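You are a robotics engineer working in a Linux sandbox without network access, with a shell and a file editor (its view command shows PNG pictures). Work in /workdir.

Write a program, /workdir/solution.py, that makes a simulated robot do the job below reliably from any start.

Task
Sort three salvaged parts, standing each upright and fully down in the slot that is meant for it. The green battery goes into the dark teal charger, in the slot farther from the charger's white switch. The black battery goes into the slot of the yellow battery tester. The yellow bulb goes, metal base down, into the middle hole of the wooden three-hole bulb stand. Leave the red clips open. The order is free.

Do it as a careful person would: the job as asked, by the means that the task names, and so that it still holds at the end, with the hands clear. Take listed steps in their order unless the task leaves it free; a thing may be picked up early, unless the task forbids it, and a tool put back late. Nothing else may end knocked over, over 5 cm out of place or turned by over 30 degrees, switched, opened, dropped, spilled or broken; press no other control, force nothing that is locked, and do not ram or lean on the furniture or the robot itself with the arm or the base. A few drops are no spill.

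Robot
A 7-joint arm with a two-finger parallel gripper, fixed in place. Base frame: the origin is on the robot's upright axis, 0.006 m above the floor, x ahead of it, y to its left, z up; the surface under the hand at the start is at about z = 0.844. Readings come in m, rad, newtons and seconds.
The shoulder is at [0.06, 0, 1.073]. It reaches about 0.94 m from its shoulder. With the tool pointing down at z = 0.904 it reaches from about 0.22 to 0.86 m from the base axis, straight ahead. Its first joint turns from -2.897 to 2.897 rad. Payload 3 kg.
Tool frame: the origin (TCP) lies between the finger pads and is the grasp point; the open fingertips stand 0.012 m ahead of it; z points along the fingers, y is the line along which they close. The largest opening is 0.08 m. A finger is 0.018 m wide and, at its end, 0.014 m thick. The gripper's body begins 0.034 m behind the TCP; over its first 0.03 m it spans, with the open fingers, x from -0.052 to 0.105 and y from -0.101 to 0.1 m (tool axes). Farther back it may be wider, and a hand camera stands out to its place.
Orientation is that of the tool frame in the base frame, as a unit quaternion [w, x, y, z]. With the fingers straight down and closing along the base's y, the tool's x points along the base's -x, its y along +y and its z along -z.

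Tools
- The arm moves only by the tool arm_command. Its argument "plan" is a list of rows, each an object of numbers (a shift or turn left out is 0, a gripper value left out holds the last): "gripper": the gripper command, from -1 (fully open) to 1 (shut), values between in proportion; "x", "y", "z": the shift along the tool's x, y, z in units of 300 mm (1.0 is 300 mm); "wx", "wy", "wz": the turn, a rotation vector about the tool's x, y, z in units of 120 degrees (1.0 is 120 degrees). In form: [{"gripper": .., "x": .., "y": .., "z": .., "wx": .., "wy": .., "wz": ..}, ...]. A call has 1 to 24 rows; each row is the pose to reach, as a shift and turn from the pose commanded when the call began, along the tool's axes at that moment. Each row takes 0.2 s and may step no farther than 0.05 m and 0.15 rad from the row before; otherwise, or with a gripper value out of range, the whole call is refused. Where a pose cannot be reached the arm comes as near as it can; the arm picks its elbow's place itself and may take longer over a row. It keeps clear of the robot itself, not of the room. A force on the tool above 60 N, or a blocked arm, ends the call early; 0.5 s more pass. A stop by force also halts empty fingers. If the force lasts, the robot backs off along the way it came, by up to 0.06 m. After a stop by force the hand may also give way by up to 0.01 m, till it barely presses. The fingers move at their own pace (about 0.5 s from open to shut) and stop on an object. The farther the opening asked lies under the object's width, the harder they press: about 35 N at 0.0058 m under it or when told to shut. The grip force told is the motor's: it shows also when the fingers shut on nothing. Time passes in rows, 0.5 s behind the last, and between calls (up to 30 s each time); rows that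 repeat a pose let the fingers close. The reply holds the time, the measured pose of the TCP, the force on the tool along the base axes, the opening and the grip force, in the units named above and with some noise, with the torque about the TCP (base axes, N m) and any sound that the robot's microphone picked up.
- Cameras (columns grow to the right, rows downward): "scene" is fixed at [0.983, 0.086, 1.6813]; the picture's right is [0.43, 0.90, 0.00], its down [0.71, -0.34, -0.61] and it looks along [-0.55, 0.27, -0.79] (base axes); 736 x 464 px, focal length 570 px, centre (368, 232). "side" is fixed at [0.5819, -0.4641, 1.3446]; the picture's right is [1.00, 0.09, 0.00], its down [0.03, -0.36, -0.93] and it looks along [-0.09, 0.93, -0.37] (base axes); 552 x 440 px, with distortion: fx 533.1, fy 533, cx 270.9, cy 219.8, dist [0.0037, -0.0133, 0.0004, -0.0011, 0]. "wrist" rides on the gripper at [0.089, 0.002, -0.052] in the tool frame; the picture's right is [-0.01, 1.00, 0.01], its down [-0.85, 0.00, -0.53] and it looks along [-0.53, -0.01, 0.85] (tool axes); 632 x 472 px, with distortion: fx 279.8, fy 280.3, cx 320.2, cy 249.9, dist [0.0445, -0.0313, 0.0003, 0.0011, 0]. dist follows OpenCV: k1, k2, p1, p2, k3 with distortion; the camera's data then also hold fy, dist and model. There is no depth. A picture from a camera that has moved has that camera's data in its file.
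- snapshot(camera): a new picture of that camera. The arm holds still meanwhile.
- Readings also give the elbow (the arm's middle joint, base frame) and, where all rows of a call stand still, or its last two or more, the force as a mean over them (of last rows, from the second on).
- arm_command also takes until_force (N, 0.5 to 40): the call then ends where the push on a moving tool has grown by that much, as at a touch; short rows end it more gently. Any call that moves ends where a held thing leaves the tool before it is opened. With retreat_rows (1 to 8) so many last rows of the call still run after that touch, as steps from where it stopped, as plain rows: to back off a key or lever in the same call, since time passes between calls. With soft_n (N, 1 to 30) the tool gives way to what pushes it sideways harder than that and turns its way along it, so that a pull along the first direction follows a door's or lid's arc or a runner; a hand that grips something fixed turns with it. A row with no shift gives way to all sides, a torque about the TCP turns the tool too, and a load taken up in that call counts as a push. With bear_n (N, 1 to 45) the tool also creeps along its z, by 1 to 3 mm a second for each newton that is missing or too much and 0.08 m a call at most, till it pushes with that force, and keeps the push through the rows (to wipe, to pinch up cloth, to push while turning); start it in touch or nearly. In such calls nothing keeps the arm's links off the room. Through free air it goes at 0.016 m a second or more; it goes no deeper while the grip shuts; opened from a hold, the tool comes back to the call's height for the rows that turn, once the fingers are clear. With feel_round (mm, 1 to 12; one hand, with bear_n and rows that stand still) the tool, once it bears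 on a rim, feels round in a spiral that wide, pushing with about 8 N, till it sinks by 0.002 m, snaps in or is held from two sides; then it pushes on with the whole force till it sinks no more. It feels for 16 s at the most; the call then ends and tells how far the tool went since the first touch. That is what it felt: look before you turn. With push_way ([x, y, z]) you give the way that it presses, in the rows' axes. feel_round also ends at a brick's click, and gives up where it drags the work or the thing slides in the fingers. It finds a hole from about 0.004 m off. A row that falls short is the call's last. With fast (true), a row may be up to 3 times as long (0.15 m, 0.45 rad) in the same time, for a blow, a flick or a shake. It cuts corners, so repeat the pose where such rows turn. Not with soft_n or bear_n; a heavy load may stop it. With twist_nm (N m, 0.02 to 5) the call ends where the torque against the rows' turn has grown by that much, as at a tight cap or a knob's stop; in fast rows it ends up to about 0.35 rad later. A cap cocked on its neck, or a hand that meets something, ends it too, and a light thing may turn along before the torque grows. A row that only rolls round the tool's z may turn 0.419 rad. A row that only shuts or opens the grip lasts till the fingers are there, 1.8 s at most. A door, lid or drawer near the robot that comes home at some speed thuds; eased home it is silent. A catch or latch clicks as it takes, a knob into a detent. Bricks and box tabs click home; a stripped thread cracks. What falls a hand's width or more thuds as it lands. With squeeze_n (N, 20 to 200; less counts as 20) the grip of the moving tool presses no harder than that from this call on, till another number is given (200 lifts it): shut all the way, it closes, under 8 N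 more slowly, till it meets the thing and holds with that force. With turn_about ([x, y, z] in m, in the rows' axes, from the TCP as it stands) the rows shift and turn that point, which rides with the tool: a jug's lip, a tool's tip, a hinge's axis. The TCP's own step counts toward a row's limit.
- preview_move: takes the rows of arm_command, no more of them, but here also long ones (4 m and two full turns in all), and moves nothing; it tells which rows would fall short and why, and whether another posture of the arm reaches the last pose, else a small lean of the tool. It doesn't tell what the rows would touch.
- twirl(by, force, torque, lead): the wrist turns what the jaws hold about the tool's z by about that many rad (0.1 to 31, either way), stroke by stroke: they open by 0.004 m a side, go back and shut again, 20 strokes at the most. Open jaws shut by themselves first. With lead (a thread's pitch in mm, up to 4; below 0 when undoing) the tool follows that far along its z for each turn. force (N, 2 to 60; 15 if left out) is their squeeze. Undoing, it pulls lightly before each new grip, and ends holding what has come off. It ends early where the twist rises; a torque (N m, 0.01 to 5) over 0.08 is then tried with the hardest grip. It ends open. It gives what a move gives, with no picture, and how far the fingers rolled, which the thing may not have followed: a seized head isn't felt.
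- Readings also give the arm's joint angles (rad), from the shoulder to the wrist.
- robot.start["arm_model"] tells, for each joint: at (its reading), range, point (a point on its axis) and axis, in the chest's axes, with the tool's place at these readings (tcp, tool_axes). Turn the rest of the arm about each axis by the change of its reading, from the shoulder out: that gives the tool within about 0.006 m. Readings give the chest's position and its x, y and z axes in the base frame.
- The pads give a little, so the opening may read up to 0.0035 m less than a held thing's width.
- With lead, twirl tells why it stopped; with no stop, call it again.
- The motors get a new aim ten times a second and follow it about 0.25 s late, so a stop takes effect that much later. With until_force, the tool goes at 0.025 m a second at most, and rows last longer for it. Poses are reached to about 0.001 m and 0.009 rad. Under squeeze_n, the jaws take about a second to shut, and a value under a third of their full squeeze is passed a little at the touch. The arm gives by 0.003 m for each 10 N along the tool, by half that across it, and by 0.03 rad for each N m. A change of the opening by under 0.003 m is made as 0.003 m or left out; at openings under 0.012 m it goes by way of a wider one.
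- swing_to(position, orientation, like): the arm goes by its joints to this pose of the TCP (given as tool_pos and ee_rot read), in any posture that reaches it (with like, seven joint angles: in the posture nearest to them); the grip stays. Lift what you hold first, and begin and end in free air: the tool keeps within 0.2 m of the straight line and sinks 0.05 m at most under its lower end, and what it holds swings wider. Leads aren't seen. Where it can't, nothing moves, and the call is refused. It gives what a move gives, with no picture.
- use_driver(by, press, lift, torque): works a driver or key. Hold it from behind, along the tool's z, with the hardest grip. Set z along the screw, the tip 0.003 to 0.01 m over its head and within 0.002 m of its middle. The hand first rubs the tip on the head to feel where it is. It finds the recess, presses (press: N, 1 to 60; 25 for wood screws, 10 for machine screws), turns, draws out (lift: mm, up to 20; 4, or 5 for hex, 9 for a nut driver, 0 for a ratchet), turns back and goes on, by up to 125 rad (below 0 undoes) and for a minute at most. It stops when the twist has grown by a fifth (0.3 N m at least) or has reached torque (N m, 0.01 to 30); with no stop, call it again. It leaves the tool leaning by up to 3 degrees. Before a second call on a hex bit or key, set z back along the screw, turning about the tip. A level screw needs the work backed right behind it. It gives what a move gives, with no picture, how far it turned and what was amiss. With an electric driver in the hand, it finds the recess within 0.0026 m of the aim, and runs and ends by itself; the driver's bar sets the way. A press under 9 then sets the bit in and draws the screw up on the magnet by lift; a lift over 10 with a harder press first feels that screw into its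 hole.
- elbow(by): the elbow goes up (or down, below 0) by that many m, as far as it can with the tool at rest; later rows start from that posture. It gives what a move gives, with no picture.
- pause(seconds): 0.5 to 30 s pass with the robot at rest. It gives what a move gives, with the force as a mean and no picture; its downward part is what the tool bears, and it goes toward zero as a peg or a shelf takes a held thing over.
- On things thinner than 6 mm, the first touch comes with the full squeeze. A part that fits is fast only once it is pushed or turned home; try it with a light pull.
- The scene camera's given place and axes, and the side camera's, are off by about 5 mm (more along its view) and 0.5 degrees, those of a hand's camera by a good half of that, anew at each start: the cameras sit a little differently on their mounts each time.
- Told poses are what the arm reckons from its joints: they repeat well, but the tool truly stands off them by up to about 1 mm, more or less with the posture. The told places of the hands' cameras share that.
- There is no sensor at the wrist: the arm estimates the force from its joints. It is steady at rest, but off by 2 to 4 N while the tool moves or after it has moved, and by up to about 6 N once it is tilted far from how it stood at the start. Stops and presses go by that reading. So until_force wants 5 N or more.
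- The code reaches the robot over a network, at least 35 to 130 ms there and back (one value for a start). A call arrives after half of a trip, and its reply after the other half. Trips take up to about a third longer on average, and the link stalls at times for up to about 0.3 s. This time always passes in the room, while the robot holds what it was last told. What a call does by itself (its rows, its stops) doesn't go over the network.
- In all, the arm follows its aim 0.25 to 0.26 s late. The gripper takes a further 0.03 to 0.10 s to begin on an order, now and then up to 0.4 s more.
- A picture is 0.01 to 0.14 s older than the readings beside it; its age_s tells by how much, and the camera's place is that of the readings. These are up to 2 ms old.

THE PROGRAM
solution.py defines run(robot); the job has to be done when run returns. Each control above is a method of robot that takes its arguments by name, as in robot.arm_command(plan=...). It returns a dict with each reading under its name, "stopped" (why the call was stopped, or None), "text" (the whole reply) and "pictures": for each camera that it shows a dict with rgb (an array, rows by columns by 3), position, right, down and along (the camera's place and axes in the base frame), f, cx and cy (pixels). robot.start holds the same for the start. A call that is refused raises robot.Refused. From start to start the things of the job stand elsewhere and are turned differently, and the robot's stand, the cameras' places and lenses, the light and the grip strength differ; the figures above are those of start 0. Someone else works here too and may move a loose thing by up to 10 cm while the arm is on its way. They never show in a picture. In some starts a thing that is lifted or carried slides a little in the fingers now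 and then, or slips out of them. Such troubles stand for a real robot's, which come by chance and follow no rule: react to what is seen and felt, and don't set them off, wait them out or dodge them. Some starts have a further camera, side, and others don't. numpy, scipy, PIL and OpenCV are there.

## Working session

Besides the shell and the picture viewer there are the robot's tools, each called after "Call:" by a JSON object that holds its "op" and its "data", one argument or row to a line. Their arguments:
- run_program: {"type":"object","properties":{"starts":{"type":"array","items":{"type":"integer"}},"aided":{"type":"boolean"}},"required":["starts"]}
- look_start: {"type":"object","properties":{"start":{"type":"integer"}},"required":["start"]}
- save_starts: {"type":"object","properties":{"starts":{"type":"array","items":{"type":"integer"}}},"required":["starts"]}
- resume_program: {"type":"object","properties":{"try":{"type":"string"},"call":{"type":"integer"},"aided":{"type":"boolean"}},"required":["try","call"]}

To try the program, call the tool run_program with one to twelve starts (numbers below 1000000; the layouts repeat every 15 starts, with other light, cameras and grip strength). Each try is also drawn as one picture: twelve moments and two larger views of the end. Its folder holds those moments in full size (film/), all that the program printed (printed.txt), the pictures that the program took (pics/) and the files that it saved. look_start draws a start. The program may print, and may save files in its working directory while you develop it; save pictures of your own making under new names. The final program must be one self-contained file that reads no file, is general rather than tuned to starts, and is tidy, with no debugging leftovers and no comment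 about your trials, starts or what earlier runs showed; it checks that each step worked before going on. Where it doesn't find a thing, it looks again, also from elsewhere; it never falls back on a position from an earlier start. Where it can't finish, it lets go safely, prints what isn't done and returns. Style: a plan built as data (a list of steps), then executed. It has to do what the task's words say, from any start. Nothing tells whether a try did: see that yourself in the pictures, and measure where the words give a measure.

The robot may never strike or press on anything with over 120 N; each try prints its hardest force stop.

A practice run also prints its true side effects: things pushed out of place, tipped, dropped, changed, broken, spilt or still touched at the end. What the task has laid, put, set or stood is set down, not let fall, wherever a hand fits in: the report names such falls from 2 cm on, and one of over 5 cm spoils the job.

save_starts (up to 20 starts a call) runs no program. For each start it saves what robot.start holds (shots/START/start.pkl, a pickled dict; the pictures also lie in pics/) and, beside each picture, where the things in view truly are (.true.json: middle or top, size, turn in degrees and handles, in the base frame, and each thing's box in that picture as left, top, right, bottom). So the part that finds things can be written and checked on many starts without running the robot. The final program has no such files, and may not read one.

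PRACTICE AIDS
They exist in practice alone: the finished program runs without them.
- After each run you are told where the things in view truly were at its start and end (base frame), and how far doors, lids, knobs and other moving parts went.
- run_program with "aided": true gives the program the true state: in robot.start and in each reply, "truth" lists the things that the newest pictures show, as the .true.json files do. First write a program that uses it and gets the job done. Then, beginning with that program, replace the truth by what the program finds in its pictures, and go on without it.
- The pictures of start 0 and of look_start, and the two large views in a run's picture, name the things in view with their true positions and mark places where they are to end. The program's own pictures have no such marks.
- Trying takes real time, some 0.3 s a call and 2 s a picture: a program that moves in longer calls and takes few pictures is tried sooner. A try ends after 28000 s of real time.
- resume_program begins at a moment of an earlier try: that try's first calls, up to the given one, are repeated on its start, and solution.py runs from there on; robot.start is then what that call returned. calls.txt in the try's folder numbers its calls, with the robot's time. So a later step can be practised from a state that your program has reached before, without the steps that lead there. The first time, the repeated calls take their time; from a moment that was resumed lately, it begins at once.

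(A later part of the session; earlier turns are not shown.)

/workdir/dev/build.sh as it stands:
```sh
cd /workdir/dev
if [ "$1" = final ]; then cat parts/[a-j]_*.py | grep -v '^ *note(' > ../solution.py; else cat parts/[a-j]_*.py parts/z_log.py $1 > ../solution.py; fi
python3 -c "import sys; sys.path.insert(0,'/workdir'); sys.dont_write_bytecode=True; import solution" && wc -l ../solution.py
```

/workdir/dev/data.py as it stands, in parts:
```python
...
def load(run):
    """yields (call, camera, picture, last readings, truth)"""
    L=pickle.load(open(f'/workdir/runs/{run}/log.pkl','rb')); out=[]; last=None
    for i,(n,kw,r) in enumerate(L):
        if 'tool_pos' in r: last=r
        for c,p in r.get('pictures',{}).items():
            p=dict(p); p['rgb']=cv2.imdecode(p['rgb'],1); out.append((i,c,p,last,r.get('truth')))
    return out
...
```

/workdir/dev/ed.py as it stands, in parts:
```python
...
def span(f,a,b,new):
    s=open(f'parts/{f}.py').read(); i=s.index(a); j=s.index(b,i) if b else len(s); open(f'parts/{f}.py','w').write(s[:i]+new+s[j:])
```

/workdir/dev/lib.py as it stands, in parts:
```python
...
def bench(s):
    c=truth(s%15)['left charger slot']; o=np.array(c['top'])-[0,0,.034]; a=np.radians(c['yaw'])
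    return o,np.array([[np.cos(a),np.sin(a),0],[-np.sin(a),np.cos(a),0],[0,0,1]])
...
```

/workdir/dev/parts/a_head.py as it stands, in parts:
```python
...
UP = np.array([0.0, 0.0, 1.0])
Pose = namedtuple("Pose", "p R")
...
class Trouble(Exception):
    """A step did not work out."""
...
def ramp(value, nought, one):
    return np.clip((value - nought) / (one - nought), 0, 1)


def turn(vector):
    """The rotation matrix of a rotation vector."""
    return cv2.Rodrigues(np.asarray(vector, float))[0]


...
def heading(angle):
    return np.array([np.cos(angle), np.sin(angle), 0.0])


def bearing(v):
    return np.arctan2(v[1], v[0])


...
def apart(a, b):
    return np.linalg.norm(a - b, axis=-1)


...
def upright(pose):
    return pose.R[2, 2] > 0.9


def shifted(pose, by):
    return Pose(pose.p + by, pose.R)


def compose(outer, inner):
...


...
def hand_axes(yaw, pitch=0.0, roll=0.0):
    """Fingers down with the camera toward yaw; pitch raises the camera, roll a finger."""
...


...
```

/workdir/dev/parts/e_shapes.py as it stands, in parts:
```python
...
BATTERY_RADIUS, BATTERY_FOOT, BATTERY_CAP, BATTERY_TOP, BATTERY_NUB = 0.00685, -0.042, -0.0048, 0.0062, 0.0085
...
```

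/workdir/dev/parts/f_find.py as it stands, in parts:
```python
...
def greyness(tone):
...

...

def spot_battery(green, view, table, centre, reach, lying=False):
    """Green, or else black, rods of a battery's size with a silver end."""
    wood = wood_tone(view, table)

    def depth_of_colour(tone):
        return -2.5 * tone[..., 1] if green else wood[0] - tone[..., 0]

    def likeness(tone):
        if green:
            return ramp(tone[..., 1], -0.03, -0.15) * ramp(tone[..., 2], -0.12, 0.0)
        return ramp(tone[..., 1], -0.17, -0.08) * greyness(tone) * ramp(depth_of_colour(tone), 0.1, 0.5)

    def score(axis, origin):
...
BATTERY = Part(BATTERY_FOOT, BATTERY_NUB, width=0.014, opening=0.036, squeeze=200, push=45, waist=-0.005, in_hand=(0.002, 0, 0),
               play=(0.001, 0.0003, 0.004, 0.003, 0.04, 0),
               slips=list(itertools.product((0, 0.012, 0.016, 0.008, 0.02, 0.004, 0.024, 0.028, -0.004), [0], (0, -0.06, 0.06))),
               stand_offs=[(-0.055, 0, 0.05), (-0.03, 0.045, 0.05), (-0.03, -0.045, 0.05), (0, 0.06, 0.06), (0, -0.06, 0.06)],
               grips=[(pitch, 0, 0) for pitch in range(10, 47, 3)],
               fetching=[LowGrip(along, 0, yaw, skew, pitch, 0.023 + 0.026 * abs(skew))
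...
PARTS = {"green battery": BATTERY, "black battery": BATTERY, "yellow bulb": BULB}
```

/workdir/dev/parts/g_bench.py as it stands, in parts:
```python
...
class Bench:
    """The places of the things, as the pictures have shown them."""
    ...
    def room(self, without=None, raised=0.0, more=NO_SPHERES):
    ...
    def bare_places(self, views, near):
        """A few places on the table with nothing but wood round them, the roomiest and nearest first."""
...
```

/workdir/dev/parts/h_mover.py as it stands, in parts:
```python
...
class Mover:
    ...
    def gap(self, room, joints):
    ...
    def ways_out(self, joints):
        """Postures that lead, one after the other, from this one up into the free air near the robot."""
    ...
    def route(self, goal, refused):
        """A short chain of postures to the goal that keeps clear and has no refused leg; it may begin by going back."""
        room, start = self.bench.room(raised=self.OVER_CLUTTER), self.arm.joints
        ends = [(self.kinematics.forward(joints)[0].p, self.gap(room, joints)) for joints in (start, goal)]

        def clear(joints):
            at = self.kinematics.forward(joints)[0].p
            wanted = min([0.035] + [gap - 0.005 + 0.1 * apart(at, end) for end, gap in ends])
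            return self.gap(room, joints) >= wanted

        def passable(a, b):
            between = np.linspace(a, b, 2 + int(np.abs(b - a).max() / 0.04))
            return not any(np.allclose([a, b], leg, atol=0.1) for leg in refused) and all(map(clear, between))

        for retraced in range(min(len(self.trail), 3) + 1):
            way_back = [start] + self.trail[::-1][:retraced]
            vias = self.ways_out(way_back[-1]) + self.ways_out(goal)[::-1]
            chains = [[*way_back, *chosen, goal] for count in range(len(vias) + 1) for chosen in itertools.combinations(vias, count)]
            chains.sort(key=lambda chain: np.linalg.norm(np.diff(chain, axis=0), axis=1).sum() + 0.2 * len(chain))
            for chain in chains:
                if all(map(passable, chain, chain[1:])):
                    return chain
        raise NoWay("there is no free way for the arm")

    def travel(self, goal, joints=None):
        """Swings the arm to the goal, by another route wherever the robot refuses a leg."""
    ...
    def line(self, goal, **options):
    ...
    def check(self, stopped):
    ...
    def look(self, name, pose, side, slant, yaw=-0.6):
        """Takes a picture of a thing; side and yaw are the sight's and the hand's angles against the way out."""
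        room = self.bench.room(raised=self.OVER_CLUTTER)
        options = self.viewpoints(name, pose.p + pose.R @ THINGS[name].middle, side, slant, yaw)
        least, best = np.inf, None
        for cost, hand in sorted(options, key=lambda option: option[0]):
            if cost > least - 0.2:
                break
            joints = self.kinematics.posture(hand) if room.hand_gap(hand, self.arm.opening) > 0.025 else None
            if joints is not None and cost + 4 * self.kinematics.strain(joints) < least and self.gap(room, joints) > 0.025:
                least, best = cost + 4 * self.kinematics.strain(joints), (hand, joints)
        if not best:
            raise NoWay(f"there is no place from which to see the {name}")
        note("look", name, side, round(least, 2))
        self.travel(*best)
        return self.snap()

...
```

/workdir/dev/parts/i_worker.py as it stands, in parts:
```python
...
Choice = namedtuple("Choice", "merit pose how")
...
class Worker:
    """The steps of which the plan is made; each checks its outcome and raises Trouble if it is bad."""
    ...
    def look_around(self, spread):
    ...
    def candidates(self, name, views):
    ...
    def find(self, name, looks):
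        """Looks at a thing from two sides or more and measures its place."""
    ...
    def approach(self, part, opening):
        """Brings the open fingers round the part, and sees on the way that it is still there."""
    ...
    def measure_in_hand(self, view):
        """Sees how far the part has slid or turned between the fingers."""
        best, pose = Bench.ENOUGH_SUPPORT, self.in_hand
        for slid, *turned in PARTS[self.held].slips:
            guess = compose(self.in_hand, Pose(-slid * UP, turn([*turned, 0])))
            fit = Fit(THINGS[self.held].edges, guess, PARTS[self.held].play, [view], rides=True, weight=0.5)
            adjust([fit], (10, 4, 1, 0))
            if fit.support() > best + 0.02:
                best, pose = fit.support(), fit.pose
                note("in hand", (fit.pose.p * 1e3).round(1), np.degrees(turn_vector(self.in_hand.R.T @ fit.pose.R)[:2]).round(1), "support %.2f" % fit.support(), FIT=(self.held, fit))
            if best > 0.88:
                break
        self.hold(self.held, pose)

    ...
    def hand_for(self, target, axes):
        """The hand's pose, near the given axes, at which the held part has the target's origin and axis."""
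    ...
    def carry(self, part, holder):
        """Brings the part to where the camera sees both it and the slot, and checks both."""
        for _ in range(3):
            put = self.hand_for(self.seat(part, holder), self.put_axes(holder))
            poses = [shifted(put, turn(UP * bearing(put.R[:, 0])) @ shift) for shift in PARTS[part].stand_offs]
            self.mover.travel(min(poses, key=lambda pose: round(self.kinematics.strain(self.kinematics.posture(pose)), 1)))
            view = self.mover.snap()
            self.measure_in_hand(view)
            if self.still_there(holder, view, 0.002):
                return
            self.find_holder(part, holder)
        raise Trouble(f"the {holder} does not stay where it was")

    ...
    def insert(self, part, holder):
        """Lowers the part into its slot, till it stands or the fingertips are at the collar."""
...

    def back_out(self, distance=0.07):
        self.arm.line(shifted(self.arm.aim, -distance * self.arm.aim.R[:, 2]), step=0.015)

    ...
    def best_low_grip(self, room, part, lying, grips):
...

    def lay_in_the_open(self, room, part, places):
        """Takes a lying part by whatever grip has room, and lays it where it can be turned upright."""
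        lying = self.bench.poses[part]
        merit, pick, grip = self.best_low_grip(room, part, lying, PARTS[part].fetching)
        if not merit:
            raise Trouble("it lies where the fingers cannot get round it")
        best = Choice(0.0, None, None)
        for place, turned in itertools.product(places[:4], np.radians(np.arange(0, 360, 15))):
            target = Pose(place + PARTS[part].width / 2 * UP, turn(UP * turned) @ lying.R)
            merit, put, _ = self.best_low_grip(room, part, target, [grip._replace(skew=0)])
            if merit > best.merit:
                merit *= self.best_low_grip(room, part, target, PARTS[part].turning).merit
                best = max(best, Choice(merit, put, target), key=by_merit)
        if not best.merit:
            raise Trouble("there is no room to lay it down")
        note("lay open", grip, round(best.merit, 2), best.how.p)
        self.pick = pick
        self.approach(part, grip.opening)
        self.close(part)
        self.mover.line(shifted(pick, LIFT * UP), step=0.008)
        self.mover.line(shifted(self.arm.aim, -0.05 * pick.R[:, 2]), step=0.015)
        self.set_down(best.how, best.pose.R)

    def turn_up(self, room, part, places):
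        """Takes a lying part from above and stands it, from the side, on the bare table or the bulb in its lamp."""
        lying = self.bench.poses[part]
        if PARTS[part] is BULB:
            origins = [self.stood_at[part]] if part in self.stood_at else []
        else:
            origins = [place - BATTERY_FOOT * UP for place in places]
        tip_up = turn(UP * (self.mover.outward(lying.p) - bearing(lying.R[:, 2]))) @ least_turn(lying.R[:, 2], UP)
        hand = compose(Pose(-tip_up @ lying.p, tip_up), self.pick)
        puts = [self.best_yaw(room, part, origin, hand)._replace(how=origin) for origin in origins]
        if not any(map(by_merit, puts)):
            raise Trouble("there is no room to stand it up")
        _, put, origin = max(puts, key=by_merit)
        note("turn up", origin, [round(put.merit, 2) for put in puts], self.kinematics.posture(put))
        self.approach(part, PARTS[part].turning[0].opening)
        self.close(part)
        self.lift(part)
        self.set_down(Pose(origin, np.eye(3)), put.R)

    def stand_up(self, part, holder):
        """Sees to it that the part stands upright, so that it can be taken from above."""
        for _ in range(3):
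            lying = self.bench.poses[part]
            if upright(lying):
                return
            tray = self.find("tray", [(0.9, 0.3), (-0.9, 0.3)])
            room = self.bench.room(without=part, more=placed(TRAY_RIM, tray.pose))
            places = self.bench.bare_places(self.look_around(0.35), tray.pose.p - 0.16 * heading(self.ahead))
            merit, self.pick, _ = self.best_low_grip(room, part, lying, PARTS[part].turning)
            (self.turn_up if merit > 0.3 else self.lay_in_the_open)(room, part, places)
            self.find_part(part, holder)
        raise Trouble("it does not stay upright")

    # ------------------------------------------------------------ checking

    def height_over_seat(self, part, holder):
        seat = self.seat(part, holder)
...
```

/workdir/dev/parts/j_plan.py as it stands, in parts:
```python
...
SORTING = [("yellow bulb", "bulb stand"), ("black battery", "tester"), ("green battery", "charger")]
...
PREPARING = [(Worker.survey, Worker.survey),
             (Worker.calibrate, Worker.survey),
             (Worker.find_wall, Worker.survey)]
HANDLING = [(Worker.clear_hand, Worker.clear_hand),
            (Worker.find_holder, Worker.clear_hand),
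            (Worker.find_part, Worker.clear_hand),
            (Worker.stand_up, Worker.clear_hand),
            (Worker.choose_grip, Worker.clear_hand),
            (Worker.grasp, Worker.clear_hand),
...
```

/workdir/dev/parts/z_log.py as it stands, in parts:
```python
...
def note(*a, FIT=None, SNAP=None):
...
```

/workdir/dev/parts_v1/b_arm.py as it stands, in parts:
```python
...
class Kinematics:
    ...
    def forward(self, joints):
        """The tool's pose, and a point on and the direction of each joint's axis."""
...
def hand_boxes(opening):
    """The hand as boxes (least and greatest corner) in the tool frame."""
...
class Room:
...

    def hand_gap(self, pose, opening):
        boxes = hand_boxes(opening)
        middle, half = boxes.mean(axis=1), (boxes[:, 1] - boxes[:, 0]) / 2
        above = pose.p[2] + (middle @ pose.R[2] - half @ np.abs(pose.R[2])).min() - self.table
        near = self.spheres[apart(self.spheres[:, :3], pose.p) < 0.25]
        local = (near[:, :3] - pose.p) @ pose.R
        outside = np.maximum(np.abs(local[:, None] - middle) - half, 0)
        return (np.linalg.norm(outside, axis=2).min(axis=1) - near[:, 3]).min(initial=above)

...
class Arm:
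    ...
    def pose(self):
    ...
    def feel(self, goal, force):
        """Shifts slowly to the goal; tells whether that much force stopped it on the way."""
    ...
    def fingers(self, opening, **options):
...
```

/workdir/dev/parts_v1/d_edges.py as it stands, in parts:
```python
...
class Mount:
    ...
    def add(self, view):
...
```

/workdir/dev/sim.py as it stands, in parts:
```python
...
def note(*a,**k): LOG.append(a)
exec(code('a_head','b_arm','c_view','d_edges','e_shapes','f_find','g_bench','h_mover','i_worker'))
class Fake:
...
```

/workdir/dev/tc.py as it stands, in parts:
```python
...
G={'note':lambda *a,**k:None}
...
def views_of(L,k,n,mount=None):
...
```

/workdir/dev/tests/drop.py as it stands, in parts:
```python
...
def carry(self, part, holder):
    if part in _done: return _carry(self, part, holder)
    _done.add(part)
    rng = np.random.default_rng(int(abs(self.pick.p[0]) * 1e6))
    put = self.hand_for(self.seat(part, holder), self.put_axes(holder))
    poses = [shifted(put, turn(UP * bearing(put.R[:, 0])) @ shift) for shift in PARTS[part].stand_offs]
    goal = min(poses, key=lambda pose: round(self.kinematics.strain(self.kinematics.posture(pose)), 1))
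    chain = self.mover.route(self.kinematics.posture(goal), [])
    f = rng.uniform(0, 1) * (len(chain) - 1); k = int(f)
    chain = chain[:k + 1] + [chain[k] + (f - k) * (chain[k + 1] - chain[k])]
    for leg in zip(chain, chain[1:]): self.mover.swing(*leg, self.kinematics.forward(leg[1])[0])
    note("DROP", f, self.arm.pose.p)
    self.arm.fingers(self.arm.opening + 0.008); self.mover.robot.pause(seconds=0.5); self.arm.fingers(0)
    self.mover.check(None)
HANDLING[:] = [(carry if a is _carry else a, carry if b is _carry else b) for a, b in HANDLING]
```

```bash
cd /workdir/dev; cat > /tmp/e.py <<'EOF'
import sys; sys.path.insert(0,'.'); from ed import *
sub('b_arm',
'''    def hand_gap(self, pose, opening):
        boxes = hand_boxes(opening)
''','''    def hand_gap(self, pose, opening):
        """How near the hand, and the space between its fingers, comes to anything."""
        boxes = np.vstack([hand_boxes(opening), [[(-0.009, -opening / 2, -0.035), (0.009, opening / 2, 0.012)]]])
''')
sub('f_find',
'''        return ramp(tone[..., 1], -0.17, -0.08) * greyness(tone) * ramp(depth_of_colour(tone), 0.1, 0.5)
''','''        mirrors_wood = 0.7 * greyness(tone - 0.7 * wood)
        return ramp(tone[..., 1], -0.17, -0.08) * np.maximum(greyness(tone), mirrors_wood) * ramp(depth_of_colour(tone), 0.1, 0.5)
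''',
'''def spot_battery(''','''def spot_battery(''')
sub('h_mover',
'''        ends = [(self.kinematics.forward(joints)[0].p, self.gap(room, joints)) for joints in (start, goal)]

        def clear(joints):
            at = self.kinematics.forward(joints)[0].p
            wanted = min([0.035] + [gap - 0.005 + 0.1 * apart(at, end) for end, gap in ends])
            return self.gap(room, joints) >= wanted

        def passable(a, b):
            between = np.linspace(a, b, 2 + int(np.abs(b - a).max() / 0.04))
            return not any(np.allclose([a, b], leg, atol=0.1) for leg in refused) and all(map(clear, between))

        for retraced in range(min(len(self.trail), 3) + 1):
            way_back = [start] + self.trail[::-1][:retraced]
            vias = self.ways_out(way_back[-1]) + self.ways_out(goal)[::-1]
''','''        ends, way_back = [(self.kinematics.forward(goal)[0].p, self.gap(room, goal))], []

        def clear(joints):
            at = self.kinematics.forward(joints)[0].p
            wanted = min([0.035] + [gap - 0.005 + 0.1 * apart(at, end) for end, gap in ends])
            return self.gap(room, joints) >= wanted

        def passable(a, b):
            between = np.linspace(a, b, 2 + int(np.abs(b - a).max() / 0.04))
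            return not any(np.allclose([a, b], leg, atol=0.1) for leg in refused) and all(map(clear, between))

        for start in [self.arm.joints] + self.trail[:-6:-1]:
            way_back.append(start)
            ends.append((self.kinematics.forward(start)[0].p, self.gap(room, start)))
            vias = self.ways_out(start) + self.ways_out(goal)[::-1]
''',
'''        room, start = self.bench.room(raised=self.OVER_CLUTTER), self.arm.joints
''','''        room = self.bench.room(raised=self.OVER_CLUTTER)
''')
sub('i_worker',
'''        for slid, *turned in PARTS[self.held].slips:
''','''        for slid, *turned in PARTS[self.held].slips if upright(self.taken_from) else [(0, 0, 0)]:
''',
'''    def lay_in_the_open(self, room, part, places):
        """Takes a lying part by whatever grip has room, and lays it where it can be turned upright."""
        lying = self.bench.poses[part]
        merit, pick, grip = self.best_low_grip(room, part, lying, PARTS[part].fetching)
        if not merit:
            raise Trouble("it lies where the fingers cannot get round it")
        best = Choice(0.0, None, None)
''','''    def roll_toward(self, room, part, place):
        """Rolls a battery, round which the fingers cannot get, a little way under the shut fingertips."""
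        lying = self.bench.poses[part]
        axis, across = lying.R[:, 2], np.cross(UP, lying.R[:, 2])
        way = across * np.sign(across @ (place - lying.p))
        for overlap, (yaw, half_tip), along in itertools.product(
                (0.012, 0.008, 0.005, 0.003), ((0, 0.014), (np.pi, 0.014), (np.pi / 2, 0.009), (-np.pi / 2, 0.009)), (-0.017, -0.008, -0.026)):
            on_top = Pose(lying.p + along * axis + (half_tip - overlap) * way + (BATTERY_RADIUS + 0.012) * UP, hand_axes(bearing(axis) + yaw))
            if PARTS[part] is BATTERY and all(self.merit(room, shifted(on_top, k * overlap * way), 0) for k in (0, 2)):
                note("roll", overlap, yaw, along)
                if self.touch(on_top):
                    self.mover.line(shifted(self.arm.aim, 2 * overlap * way - 0.001 * UP), step=0.003)
                self.back_out()
                return
        raise Trouble("it lies where the fingers cannot get at it")

    def lay_in_the_open(self, room, part, places, pick, grip):
        """Takes a lying part by whatever grip has room, and lays it where it can be turned upright."""
        lying, best = self.bench.poses[part], Choice(0.0, None, None)
''',
'''        for _ in range(3):
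            lying = self.bench.poses[part]
''','''        for _ in range(6):
            lying = self.bench.poses[part]
''',
'''            places = self.bench.bare_places(self.look_around(0.35), tray.pose.p - 0.16 * heading(self.ahead))
            merit, self.pick, _ = self.best_low_grip(room, part, lying, PARTS[part].turning)
            (self.turn_up if merit > 0.3 else self.lay_in_the_open)(room, part, places)
''','''            places = self.bench.bare_places(self.look_around(0.35), tray.pose.p - 0.16 * heading(self.ahead))
            turning, fetching = (self.best_low_grip(room, part, lying, grips) for grips in (PARTS[part].turning, PARTS[part].fetching))
            if turning.merit > 0.3:
                self.turn_up(room, part, places, turning.pose)
            elif fetching.merit:
                self.lay_in_the_open(room, part, places, fetching.pose, fetching.how)
            else:
                self.roll_toward(room, part, tray.pose.p)
''',
'''    def turn_up(self, room, part, places):''','''    def turn_up(self, room, part, places, pick):''',
'''        hand = compose(Pose(-tip_up @ lying.p, tip_up), self.pick)
''','''        hand = compose(Pose(-tip_up @ lying.p, tip_up), pick)
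''',
'''        self.approach(part, PARTS[part].turning[0].opening)
''','''        self.pick = pick
        self.approach(part, PARTS[part].turning[0].opening)
''',
'''        self.arm.fingers(0)
        self.mover.travel(shifted(top, 0.01 * UP - 0.06 * top.R[:, 2]))
        self.mover.line(shifted(top, 0.01 * UP), step=0.015)
        if self.arm.feel(shifted(top, -0.015 * UP), 7):
''','''        if self.touch(top):
''',
'''    def back_out(self, distance=0.07):''','''    def touch(self, pose):
        """Brings the shut fingertips down on what lies under the pose; tells whether they met it."""
        self.arm.fingers(0)
        self.mover.travel(shifted(pose, 0.01 * UP - 0.06 * pose.R[:, 2]))
        self.mover.line(shifted(pose, 0.01 * UP), step=0.015)
        return self.arm.feel(shifted(pose, -0.012 * UP), 7)

    def back_out(self, distance=0.07):''')
EOF
python3 - < /tmp/e.py; sh build.sh; python3 tc.py "black battery" ../runs/019_start10[0-3] ../runs/020_* 2>&1 | grep " 5 "; cat > /tmp/t.py <<'EOF'
import sys; sys.path.insert(0,'.')
from tc import *
import tc
np.set_printoptions(precision=3,suppress=True)
L=pickle.load(open('/workdir/runs/022_start107/log.pkl','rb'))
mount=np.array(re.findall(r'mount \[(.*?)\]',open('/workdir/runs/022_start107/notes.txt').read())[-1].split(),float)/1e3
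tc.G['note']=lambda *a,**k:print(*a)
for k,n in ((245,2),(255,5),(337,2),(347,5)):
  b=Bench(); b.table=.854; b.may_lie={'black battery'}
  b.candidates('black battery',views_of(L,k,n,mount),np.array([.13,.466,.9]) if n==2 else np.array([.4,.42,.9]),.13 if n==2 else .55)
EOF
python3 - < /tmp/t.py
```

```text
1709 ../solution.py
tart100 9 5 3.35(1) 0.15(388) 1.8s
tart101 9 5 3.90(0) 0.32(203) 0.19(128) 1.4s
tart102 9 5 3.34(4) 0.30(247) 0.23(105) 1.6s
tart103 10 5 3.92(3) 0.61(230) 0.33(129) 1.6s
tart104 10 5 3.97(2) 0.48(367) 0.39(192) 1.7s
tart105 9 5 3.26(2) 0.65(131) 0.25(357) 1.7s
tart106 10 5 3.59(5) 0.90(182) 0.38(312) 1.6s
candidates black battery 2 [(0.91, array([0.13 , 0.466, 0.895]))]
candidates black battery 5 [(2.52, array([0.129, 0.466, 0.895])), (0.81, array([0.161, 0.597, 0.863])), (0.65, array([0.366, 0.761, 0.897]))]
candidates black battery 2 [(0.92, array([0.13 , 0.466, 0.895]))]
candidates black battery 5 [(2.53, array([0.129, 0.466, 0.895])), (0.77, array([0.367, 0.763, 0.897])), (0.69, array([0.365, 0.274, 0.863]))]
```

```bash
cd /workdir/dev; cat > tests/corner.py <<'EOF'

# practice only: lays each battery once along a wall in a corner of the tray
SORTING[:] = SORTING[1:]
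_carry, _done = Worker.carry, set()
_fw = Worker.find_wall
def find_wall(self): _fw(self); self.find("tray", [(0.9, 0.3), (-0.9, 0.3)])
PREPARING[-1] = (find_wall, Worker.survey)
def carry(self, part, holder):
    if part in _done: return _carry(self, part, holder)
    _done.add(part)
    rng = np.random.default_rng(int(abs(self.pick.p[0]) * 1e6))
    tray = self.bench.poses["tray"]
    for _ in range(60):
        s = rng.choice([-1, 1], 2); k = rng.integers(2)
        foot = tray.p + tray.R @ [s[0] * 0.087, s[1] * 0.052, 0]; foot[2] = self.taken_from.p[2] + BATTERY_FOOT + 0.004
        d = -s[k] * tray.R[:, k]
        T = turn(0.4 * np.cross(UP, d))
        put = self.hand_for(Pose(foot - BATTERY_FOOT * T[:, 2], T), T @ hand_axes(bearing(d) + rng.choice([0, np.pi]), self.grip.pitch))
        if self.merit(self.bench.room(), put, 0.03) > 0.3: break
    self.mover.travel(shifted(put, 0.05 * UP)); self.arm.line(put, step=0.01)
    self.arm.fingers(0.02); self.back_out(0.04); self.arm.fingers(0)
    self.mover.check(None)
HANDLING[:] = [(carry if a is _carry else a, carry if b is _carry else b) for a, b in HANDLING]
ATTEMPTS = 5
EOF
sh build.sh tests/corner.py
```

```text
1733 ../solution.py
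```

Call:
{"op": "run_program", "data": {
  "starts": [100,101],
  "aided": true
}}

```text
start 100: the program ran to its end; ended at 675 s after 436 calls; force stops 0; side effects: none; picture: runs/023_start100/film.png
truly, at the start (base frame, m): rechargeable battery middle [0.584, -0.036, 0.879], turned 119.0 degrees; left charger slot top [0.832, 0.047, 0.884], turned -93.0 degrees; alkaline battery middle [0.584, 0.113, 0.879], turned -35.0 degrees; battery tester slot top [0.421, -0.217, 0.878], turned -81.0 degrees; light bulb middle [0.814, -0.338, 0.943], turned -93.0 degrees; middle bulb stand hole top [0.58, -0.224, 0.861], turned -75.0 degrees; battery tray middle [0.573, 0.042, 0.86], turned -80.0 degrees; used battery box middle [0.7, 0.108, 0.887], turned -93.0 degrees
truly, at the end (base frame, m): rechargeable battery middle [0.832, 0.047, 0.909], turned -73.0 degrees; left charger slot top [0.832, 0.047, 0.884], turned -93.0 degrees; alkaline battery middle [0.421, -0.217, 0.903], turned 47.0 degrees; battery tester slot top [0.421, -0.217, 0.878], turned -81.0 degrees; light bulb middle [0.814, -0.338, 0.943], turned -93.0 degrees; middle bulb stand hole top [0.58, -0.224, 0.861], turned -75.0 degrees; light bulb middle [0.563, -0.161, 0.915], turned -75.0 degrees; battery tester clip middle [0.442, -0.213, 0.946], turned to 100.0 degrees (shut 0.0, open 100.0); battery tray middle [0.576, 0.02, 0.86], turned -79.0 degrees; battery tester middle [0.385, -0.223, 0.889], turned -81.0 degrees; used battery box middle [0.7, 0.108, 0.887], turned -93.0 degrees; battery tester button middle [0.346, -0.229, 0.881], slid to -0.0 (shut 0.0, open 0.003); light bulb middle [0.597, -0.288, 0.915], turned -75.0 degrees; bulb stand middle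 [0.58, -0.224, 0.867], turned -75.0 degrees; right charger clip middle [0.852, 0.006, 0.952], turned to 100.0 degrees (shut 0.0, open 100.0); left charger clip middle [0.854, 0.046, 0.952], turned to 100.0 degrees (shut 0.0, open 100.0)
truly, parts that move: battery tester clip turns from 0 (shut) to 100 (open) degrees: 100 at the start, 100 to 100 on the way, 100 at the end; battery tester button slides from 0 (shut) to 3 (open) mm: -0 at the start, -0 to -0 on the way, -0 at the end; right charger clip turns from 0 (shut) to 100 (open) degrees: 100 at the start, 100 to 100 on the way, 100 at the end; left charger clip turns from 0 (shut) to 100 (open) degrees: 100 at the start, 100 to 100 on the way, 100 at the end; battery charger switch turns from -12 (shut) to 12 (open) degrees: -12 at the start, -12 to -12 on the way, -12 at the end; top left bench drawer slides from 0 (shut) to 560 (open) mm: 0 at the start, 0 to 0 on the way, 0 at the end; blue cabinet drawer in the fifth row and first col slides from 0 (shut) to 95 (open) mm: 0 at the start, 0 to 0 on the way, 0 at the end; second left bench drawer slides from 0 (shut) to 560 (open) mm: 0 at the start, 0 to 0 on the way, 0 at the end
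Trying again: standing the black battery in the tester, as it slipped out of the fingers.
Trying again: standing the green battery in the charger, as it slipped out of the fingers.

start 101: the program ran to its end; ended at 720 s after 476 calls; force stops 0; side effects: none; picture: runs/023_start101/film.png
truly, at the start (base frame, m): rechargeable battery middle [0.543, 0.127, 0.871], turned -59.0 degrees; left charger slot top [0.831, 0.197, 0.876], turned -89.0 degrees; alkaline battery middle [0.584, 0.114, 0.871], turned 111.0 degrees; battery tester slot top [0.438, -0.104, 0.87], turned -94.0 degrees; light bulb middle [0.84, -0.188, 0.935], turned -89.0 degrees; middle bulb stand hole top [0.609, -0.085, 0.853], turned -70.0 degrees; light bulb middle [0.586, -0.023, 0.907], turned -70.0 degrees; battery tester clip middle [0.459, -0.105, 0.938], turned to 100.0 degrees (shut 0.0, open 100.0); battery tray middle [0.583, 0.153, 0.852], turned -69.0 degrees; light bulb middle [0.632, -0.147, 0.907], turned -70.0 degrees; battery tester button middle [0.362, -0.099, 0.873], slid to -0.0 (shut 0.0, open 0.003); battery tester middle [0.402, -0.101, 0.881], turned -94.0 degrees; bulb stand middle [0.609, -0.085, 0.859], turned -70.0 degrees; used battery box middle [0.695, 0.249, 0.878], turned -89.0 degrees; spare drawer knob middle [0.905, 0.049, 1.172], turned -24.0 degrees; cork middle [0.905, 0.049, 1.232], turned -126.0 degrees
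truly, at the end (base frame, m): rechargeable battery middle [0.832, 0.196, 0.901], turned 168.0 degrees; left charger slot top [0.831, 0.197, 0.876], turned -89.0 degrees; alkaline battery middle [0.439, -0.103, 0.895], turned -58.0 degrees; battery tester slot top [0.438, -0.104, 0.87], turned -94.0 degrees; light bulb middle [0.84, -0.188, 0.935], turned -89.0 degrees; middle bulb stand hole top [0.609, -0.085, 0.853], turned -70.0 degrees; light bulb middle [0.586, -0.023, 0.907], turned -70.0 degrees; battery tester clip middle [0.459, -0.105, 0.938], turned to 100.0 degrees (shut 0.0, open 100.0); battery tray middle [0.59, 0.14, 0.852], turned -68.0 degrees; battery tester button middle [0.362, -0.099, 0.873], slid to -0.0 (shut 0.0, open 0.003); battery tester middle [0.402, -0.101, 0.881], turned -94.0 degrees; light bulb middle [0.632, -0.147, 0.907], turned -70.0 degrees; bulb stand middle [0.609, -0.085, 0.859], turned -70.0 degrees; used battery box middle [0.695, 0.249, 0.878], turned -89.0 degrees; right charger clip middle [0.854, 0.157, 0.944], turned to 100.0 degrees (shut 0.0, open 100.0); spare drawer knob middle [0.905, 0.049, 1.172], turned -24.0 degrees
truly, parts that move: battery tester clip turns from 0 (shut) to 100 (open) degrees: 100 at the start, 100 to 100 on the way, 100 at the end; battery tester button slides from 0 (shut) to 3 (open) mm: -0 at the start, -0 to -0 on the way, -0 at the end; right charger clip turns from 0 (shut) to 100 (open) degrees: 100 at the start, 100 to 100 on the way, 100 at the end; battery charger switch turns from -12 (shut) to 12 (open) degrees: -12 at the start, -12 to -12 on the way, -12 at the end; left charger clip turns from 0 (shut) to 100 (open) degrees: 100 at the start, 100 to 100 on the way, 100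 at the end; blue cabinet drawer in the fifth row and first col slides from 0 (shut) to 95 (open) mm: 0 at the start, 0 to 0 on the way, 0 at the end; second left bench drawer slides from 0 (shut) to 560 (open) mm: 0 at the start, 0 to 0 on the way, 0 at the end; top left bench drawer slides from 0 (shut) to 560 (open) mm: 0 at the start, 0 to 0 on the way, 0 at the end
Trying again: standing the black battery in the tester, as it slipped out of the fingers.
Trying again: standing the green battery in the charger, as it slipped out of the fingers.
```

```bash
cd /workdir/dev; cat > mv.py <<'EOF'
"""mv.py run name : calls at which a thing moved"""
import pickle,sys,numpy as np
L=pickle.load(open(f'/workdir/runs/{sys.argv[1]}/log.pkl','rb')); last=None; out=[]
for i,(n,kw,r) in enumerate(L):
    for t in r.get('truth',[]):
        if t['name']==sys.argv[2]:
            c=np.array(t.get('centre') or t['top'])
            if last is not None and np.abs(c-last).max()>.0015: out.append(f'{i}:{np.round((c-last)*1e3).astype(int).tolist()}'); last=c
            if last is None: last=c
print(sys.argv[1],' '.join(out[:40]))
EOF
for s in 100 101; do grep -h "roll \|lay open\|turn up\|TROUBLE" ../runs/023_start$s/notes.txt | cut -c1-130; python3 mv.py 023_start$s "battery tray"; done
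```

```text
[58] TROUBLE it slipped out of the fingers
[88] roll 0.012 0 -0.017
[116] roll 0.008 0 -0.017
[146] lay open LowGrip(along=-0.002, aside=0, yaw=3.141592653589793, skew=0, pitch=0.25, opening=0.023) 0.8 [0.414 0.004 0.857]
[184] turn up [0.375 0.103 0.892] [0.35, 0.41, 0.43, 0.43, 0.33, 0.27, 0.43, 0.36] [ 0.868  0.234 -0.012  2.548 -0.935  1.503 -0.3
[272] TROUBLE it slipped out of the fingers
[301] roll 0.012 0 -0.017
[342] lay open LowGrip(along=-0.017, aside=0, yaw=0, skew=0, pitch=0, opening=0.023) 0.7 [ 0.415 -0.056  0.857]
[379] turn up [0.375 0.104 0.892] [0.41, 0.4, 0.4, 0.41, 0.4, 0.41, 0.41, 0.41] [ 0.889  0.212 -0.012  2.593 -1.     1.48  -0.294]
023_start100 95:[2, -21, 0]
[60] TROUBLE it slipped out of the fingers
[90] roll 0.012 0 -0.026
[118] roll 0.008 3.141592653589793 -0.017
[147] roll 0.008 3.141592653589793 -0.017
[176] lay open LowGrip(along=-0.002, aside=0, yaw=3.141592653589793, skew=0, pitch=0, opening=0.023) 0.83 [0.435 0.121 0.849]
[212] turn up [0.355 0.233 0.884] [0.41, 0.41, 0.29, 0.35, 0.42, 0.37, 0.15, 0.41] [ 1.161  0.346 -0.014  2.396 -0.945  1.525 -0.3
[295] TROUBLE it slipped out of the fingers
[326] roll 0.008 3.141592653589793 -0.017
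[355] roll 0.012 3.141592653589793 -0.017
[383] lay open LowGrip(along=-0.017, aside=0, yaw=3.141592653589793, skew=0, pitch=0, opening=0.023) 0.84 [0.445 0.083 0.849]
[422] turn up [0.355 0.233 0.884] [0.45, 0.45, 0.46, 0.33, 0.45, 0.43, 0.45, 0.45] [ 1.164  0.331 -0.014  2.416 -0.965  1.505 -0.3
023_start101 98:[8, -14, 0]
```

```bash
cd /workdir/dev; python3 rd.py 023_start100 93-96 120-124 305-309 | cut -c1-75,190-; python3 rd.py 023_start101 96-99 122-125 | sed 's/stopped in row.*got//' | cut -c1-130; grep -h "measure tray\|measure black" ../runs/023_start100/notes.txt | sed -n 7,14p | cut -c1-160
```

```text
93 arm_c 154.4 [0.5282, 0.1208, 0.896] 0.0 27.3 [-0.6, -0.5, 1.5]   [('alka
94 arm_c 156.3 [0.5284, 0.1205, 0.8822] 0.0 27.5 [-0.6, -1.2, 4.1] stopped  far along as the tool got  [('alkal', [0.6, -2.5, -22.2])]
95 arm_c 158.5 [0.5274, 0.0968, 0.8817] 0.0 26.8 [-1.9, 1.4, 3.8]   [('alka
96 arm_c 160.1 [0.5276, 0.0965, 0.9507] 0.0 26.9 [-0.5, -1.2, -0.4]   [('al
120 swing 191.4 [0.5312, 0.0225, 1.0036] 0.0 27.2 [-0.1, -1.4, 1.0]   []
121 swing 193.2 [0.5283, 0.0894, 0.9488] 0.0 27.1 [0.1, -1.8, 0.0]   [('alk
122 arm_c 194.7 [0.5287, 0.0896, 0.8886] 0.0 27.0 [-0.8, 0.1, 1.5]   [('alk
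123 arm_c 196.2 [0.5292, 0.0897, 0.8794] 0.0 26.9 [-1.7, -0.5, 3.8] stoppeds far along as the tool got  [('alkal', [-0.2, 7.3, -19.4])]
124 arm_c 198.0 [0.5316, 0.0732, 0.8794] 0.0 27.5 [-0.6, 0.4, 3.1]   [('alk
305 swing 470.3 [0.5328, 0.0162, 1.003] 0.0 27.5 [-0.7, -2.0, 0.2]   []
306 swing 472.1 [0.531, 0.0813, 0.9476] 0.0 27.3 [-0.2, -0.5, 1.6]   [('rec
307 arm_c 473.5 [0.5309, 0.0813, 0.8869] 0.0 27.7 [-0.3, -0.8, 0.3]   [('re
308 arm_c 474.9 [0.5312, 0.0814, 0.8795] 0.0 27.1 [-0.2, -1.6, 2.4] stoppeds far along as the tool got  [('recha', [0.8, 3.6, -19.5])]
309 arm_c 477.1 [0.5327, 0.0577, 0.8795] 0.0 27.5 [-1.1, 1.8, 4.0]   [('rec
96 arm_c 160.6 [0.5131, 0.2197, 0.8902] 0.0 26.4 [-0.8, -1.7, 0.3]   [('recha', [29.9, -92.7, -19.2]), ('alkal', [19.9, 5.3, -38.2
97 arm_c 162.6 [0.5129, 0.2196, 0.8736] 0.0 26.5 [0.0, -0.5, 1.8]   [('recha', [30.1, -92.6, -2.6]), ('alkal', [20.1, 5.4, -21.6])
98 arm_c 165.0 [0.5223, 0.1972, 0.8725] 0.0 26.0 [0.3, 0.5, 1.2]   [('recha', [29.7, -86.2, -1.5]), ('alkal', [17.7, 11.8, -20.5])
99 arm_c 166.7 [0.5223, 0.1975, 0.9428] 0.0 26.4 [1.4, -0.4, -0.9]   [('recha', [29.7, -86.5, -71.8]), ('alkal', [17.7, 11.5, -90.
122 arm_c 196.0 [0.5424, 0.2032, 0.881] 0.0 26.5 [1.5, 0.1, 1.2]   [('recha', [9.6, -92.2, -10.0]), ('alkal', [-2.4, 5.8, -29.0])]
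123 arm_c 197.6 [0.542, 0.2031, 0.8713] 0.0 25.9 [1.0, 0.0, -0.1]   [('recha', [10.0, -92.1, -0.3]), ('alkal', [-2.0, 6.9, -19.3])
124 arm_c 199.4 [0.549, 0.1884, 0.8712] 0.0 26.7 [0.6, -0.2, 2.9]   [('recha', [3.0, -77.4, -0.2]), ('alkal', [-5.0, 10.6, -19.2])
125 arm_c 201.0 [0.5482, 0.1878, 0.9404] 0.0 25.9 [1.5, -1.6, -0.5]   [('recha', [3.8, -76.8, -69.4]), ('alkal', [-4.2, 11.2, -88.
[73] measure black battery 2 [0.518 0.129 0.895] moved [-7.   6.9 -0.9] support 0.32  ERR [-9.6 10.6 18.5]
[73] measure black battery 2 [0.545 0.123 0.866] moved [0.8 4.4 7.8] support 0.51 [ 0.998 -0.    -0.056] ERR [0.1 4.6 6.9]
[73] measure black battery 2 [0.533 0.125 0.869] moved [0.9 3.3 6.3] support 0.50 [ 0.989  0.135 -0.067] ERR [-11.5   5.   10.2]
[73] measure black battery 2 [0.539 0.132 0.864] moved [-8.9 -1.7  2.2] support 0.46 [ 0.927  0.366 -0.082] ERR [-4.7  7.5  5.1]
[78] measure tray 2 [0.573 0.041 0.869] moved [ 0.1  0.  -0.1] support 0.94  ERR [ 0.  -0.6  9.2]
[78] measure tray 2 [0.573 0.041 0.869] moved [ 0.2 -0.4 -1. ] support 0.94  ERR [-0.  -0.6  9.2]
[101] measure black battery 2 [0.547 0.117 0.871] moved [ 1.7 -6.   4.9] support 0.44 [ 0.995  0.065 -0.069] ERR [ 1.8 19.5 12. ]
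[101] measure black battery 2 [0.544 0.098 0.859] moved [ 0.4 -0.5  1.5] support 0.68 [ 0.987  0.157 -0.031] ERR [-0.2 -0.8 -0.4]
```

```bash
cd /workdir/dev; cat > /tmp/e.py <<'EOF'
import sys; sys.path.insert(0,'.'); from ed import *
span('i_worker','    def roll_toward(','    def lay_in_the_open(',
'''    def roll_inward(self, room, part, tray):
        """Rolls a battery that lies along the tray's rim a little way off it, under the shut fingertips."""
        origin, axis = self.bench.poses[part].p, self.bench.poses[part].R[:, 2]
        inward = np.cross(UP, axis) * np.sign(np.cross(UP, axis) @ (tray.p - origin))
        tips = [(0, 0.014), (np.pi, 0.014), (np.pi / 2, 0.009), (-np.pi / 2, 0.009)]
        for overlap, (yaw, half_tip), along in itertools.product(
                (0.012, 0.008, 0.005, 0.002, -0.002), tips, (-0.017, -0.008, -0.026)):
            place = origin + along * axis + (half_tip - overlap) * inward
            on_top = Pose(np.r_[place[:2], tray.p[2] + 0.01], hand_axes(bearing(axis) + yaw))
            stroke = (0.008 + 1.3 * max(overlap, 0)) * inward
            if self.merit(room, on_top, 0) and self.merit(room, shifted(on_top, stroke), 0):
                note("roll", overlap, yaw, along)
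                if self.touch(on_top):
                    self.mover.line(shifted(self.arm.aim, stroke - 0.001 * UP), step=0.003)
                self.back_out()
                return
        raise Trouble("it lies where the fingertips cannot get at it")

''')
sub('i_worker','''            else:
                self.roll_toward(room, part, tray.pose.p)
''','''            elif PARTS[part] is BATTERY and np.all(np.abs((lying.p - tray.pose.p) @ tray.pose.R) < [0.1, 0.065, 0.02]):
                self.roll_inward(room, part, tray.pose)
            else:
                raise Trouble("it lies where the fingers cannot get round it")
''')
EOF
python3 - < /tmp/e.py; sh build.sh
```

```text
1713 ../solution.py
```

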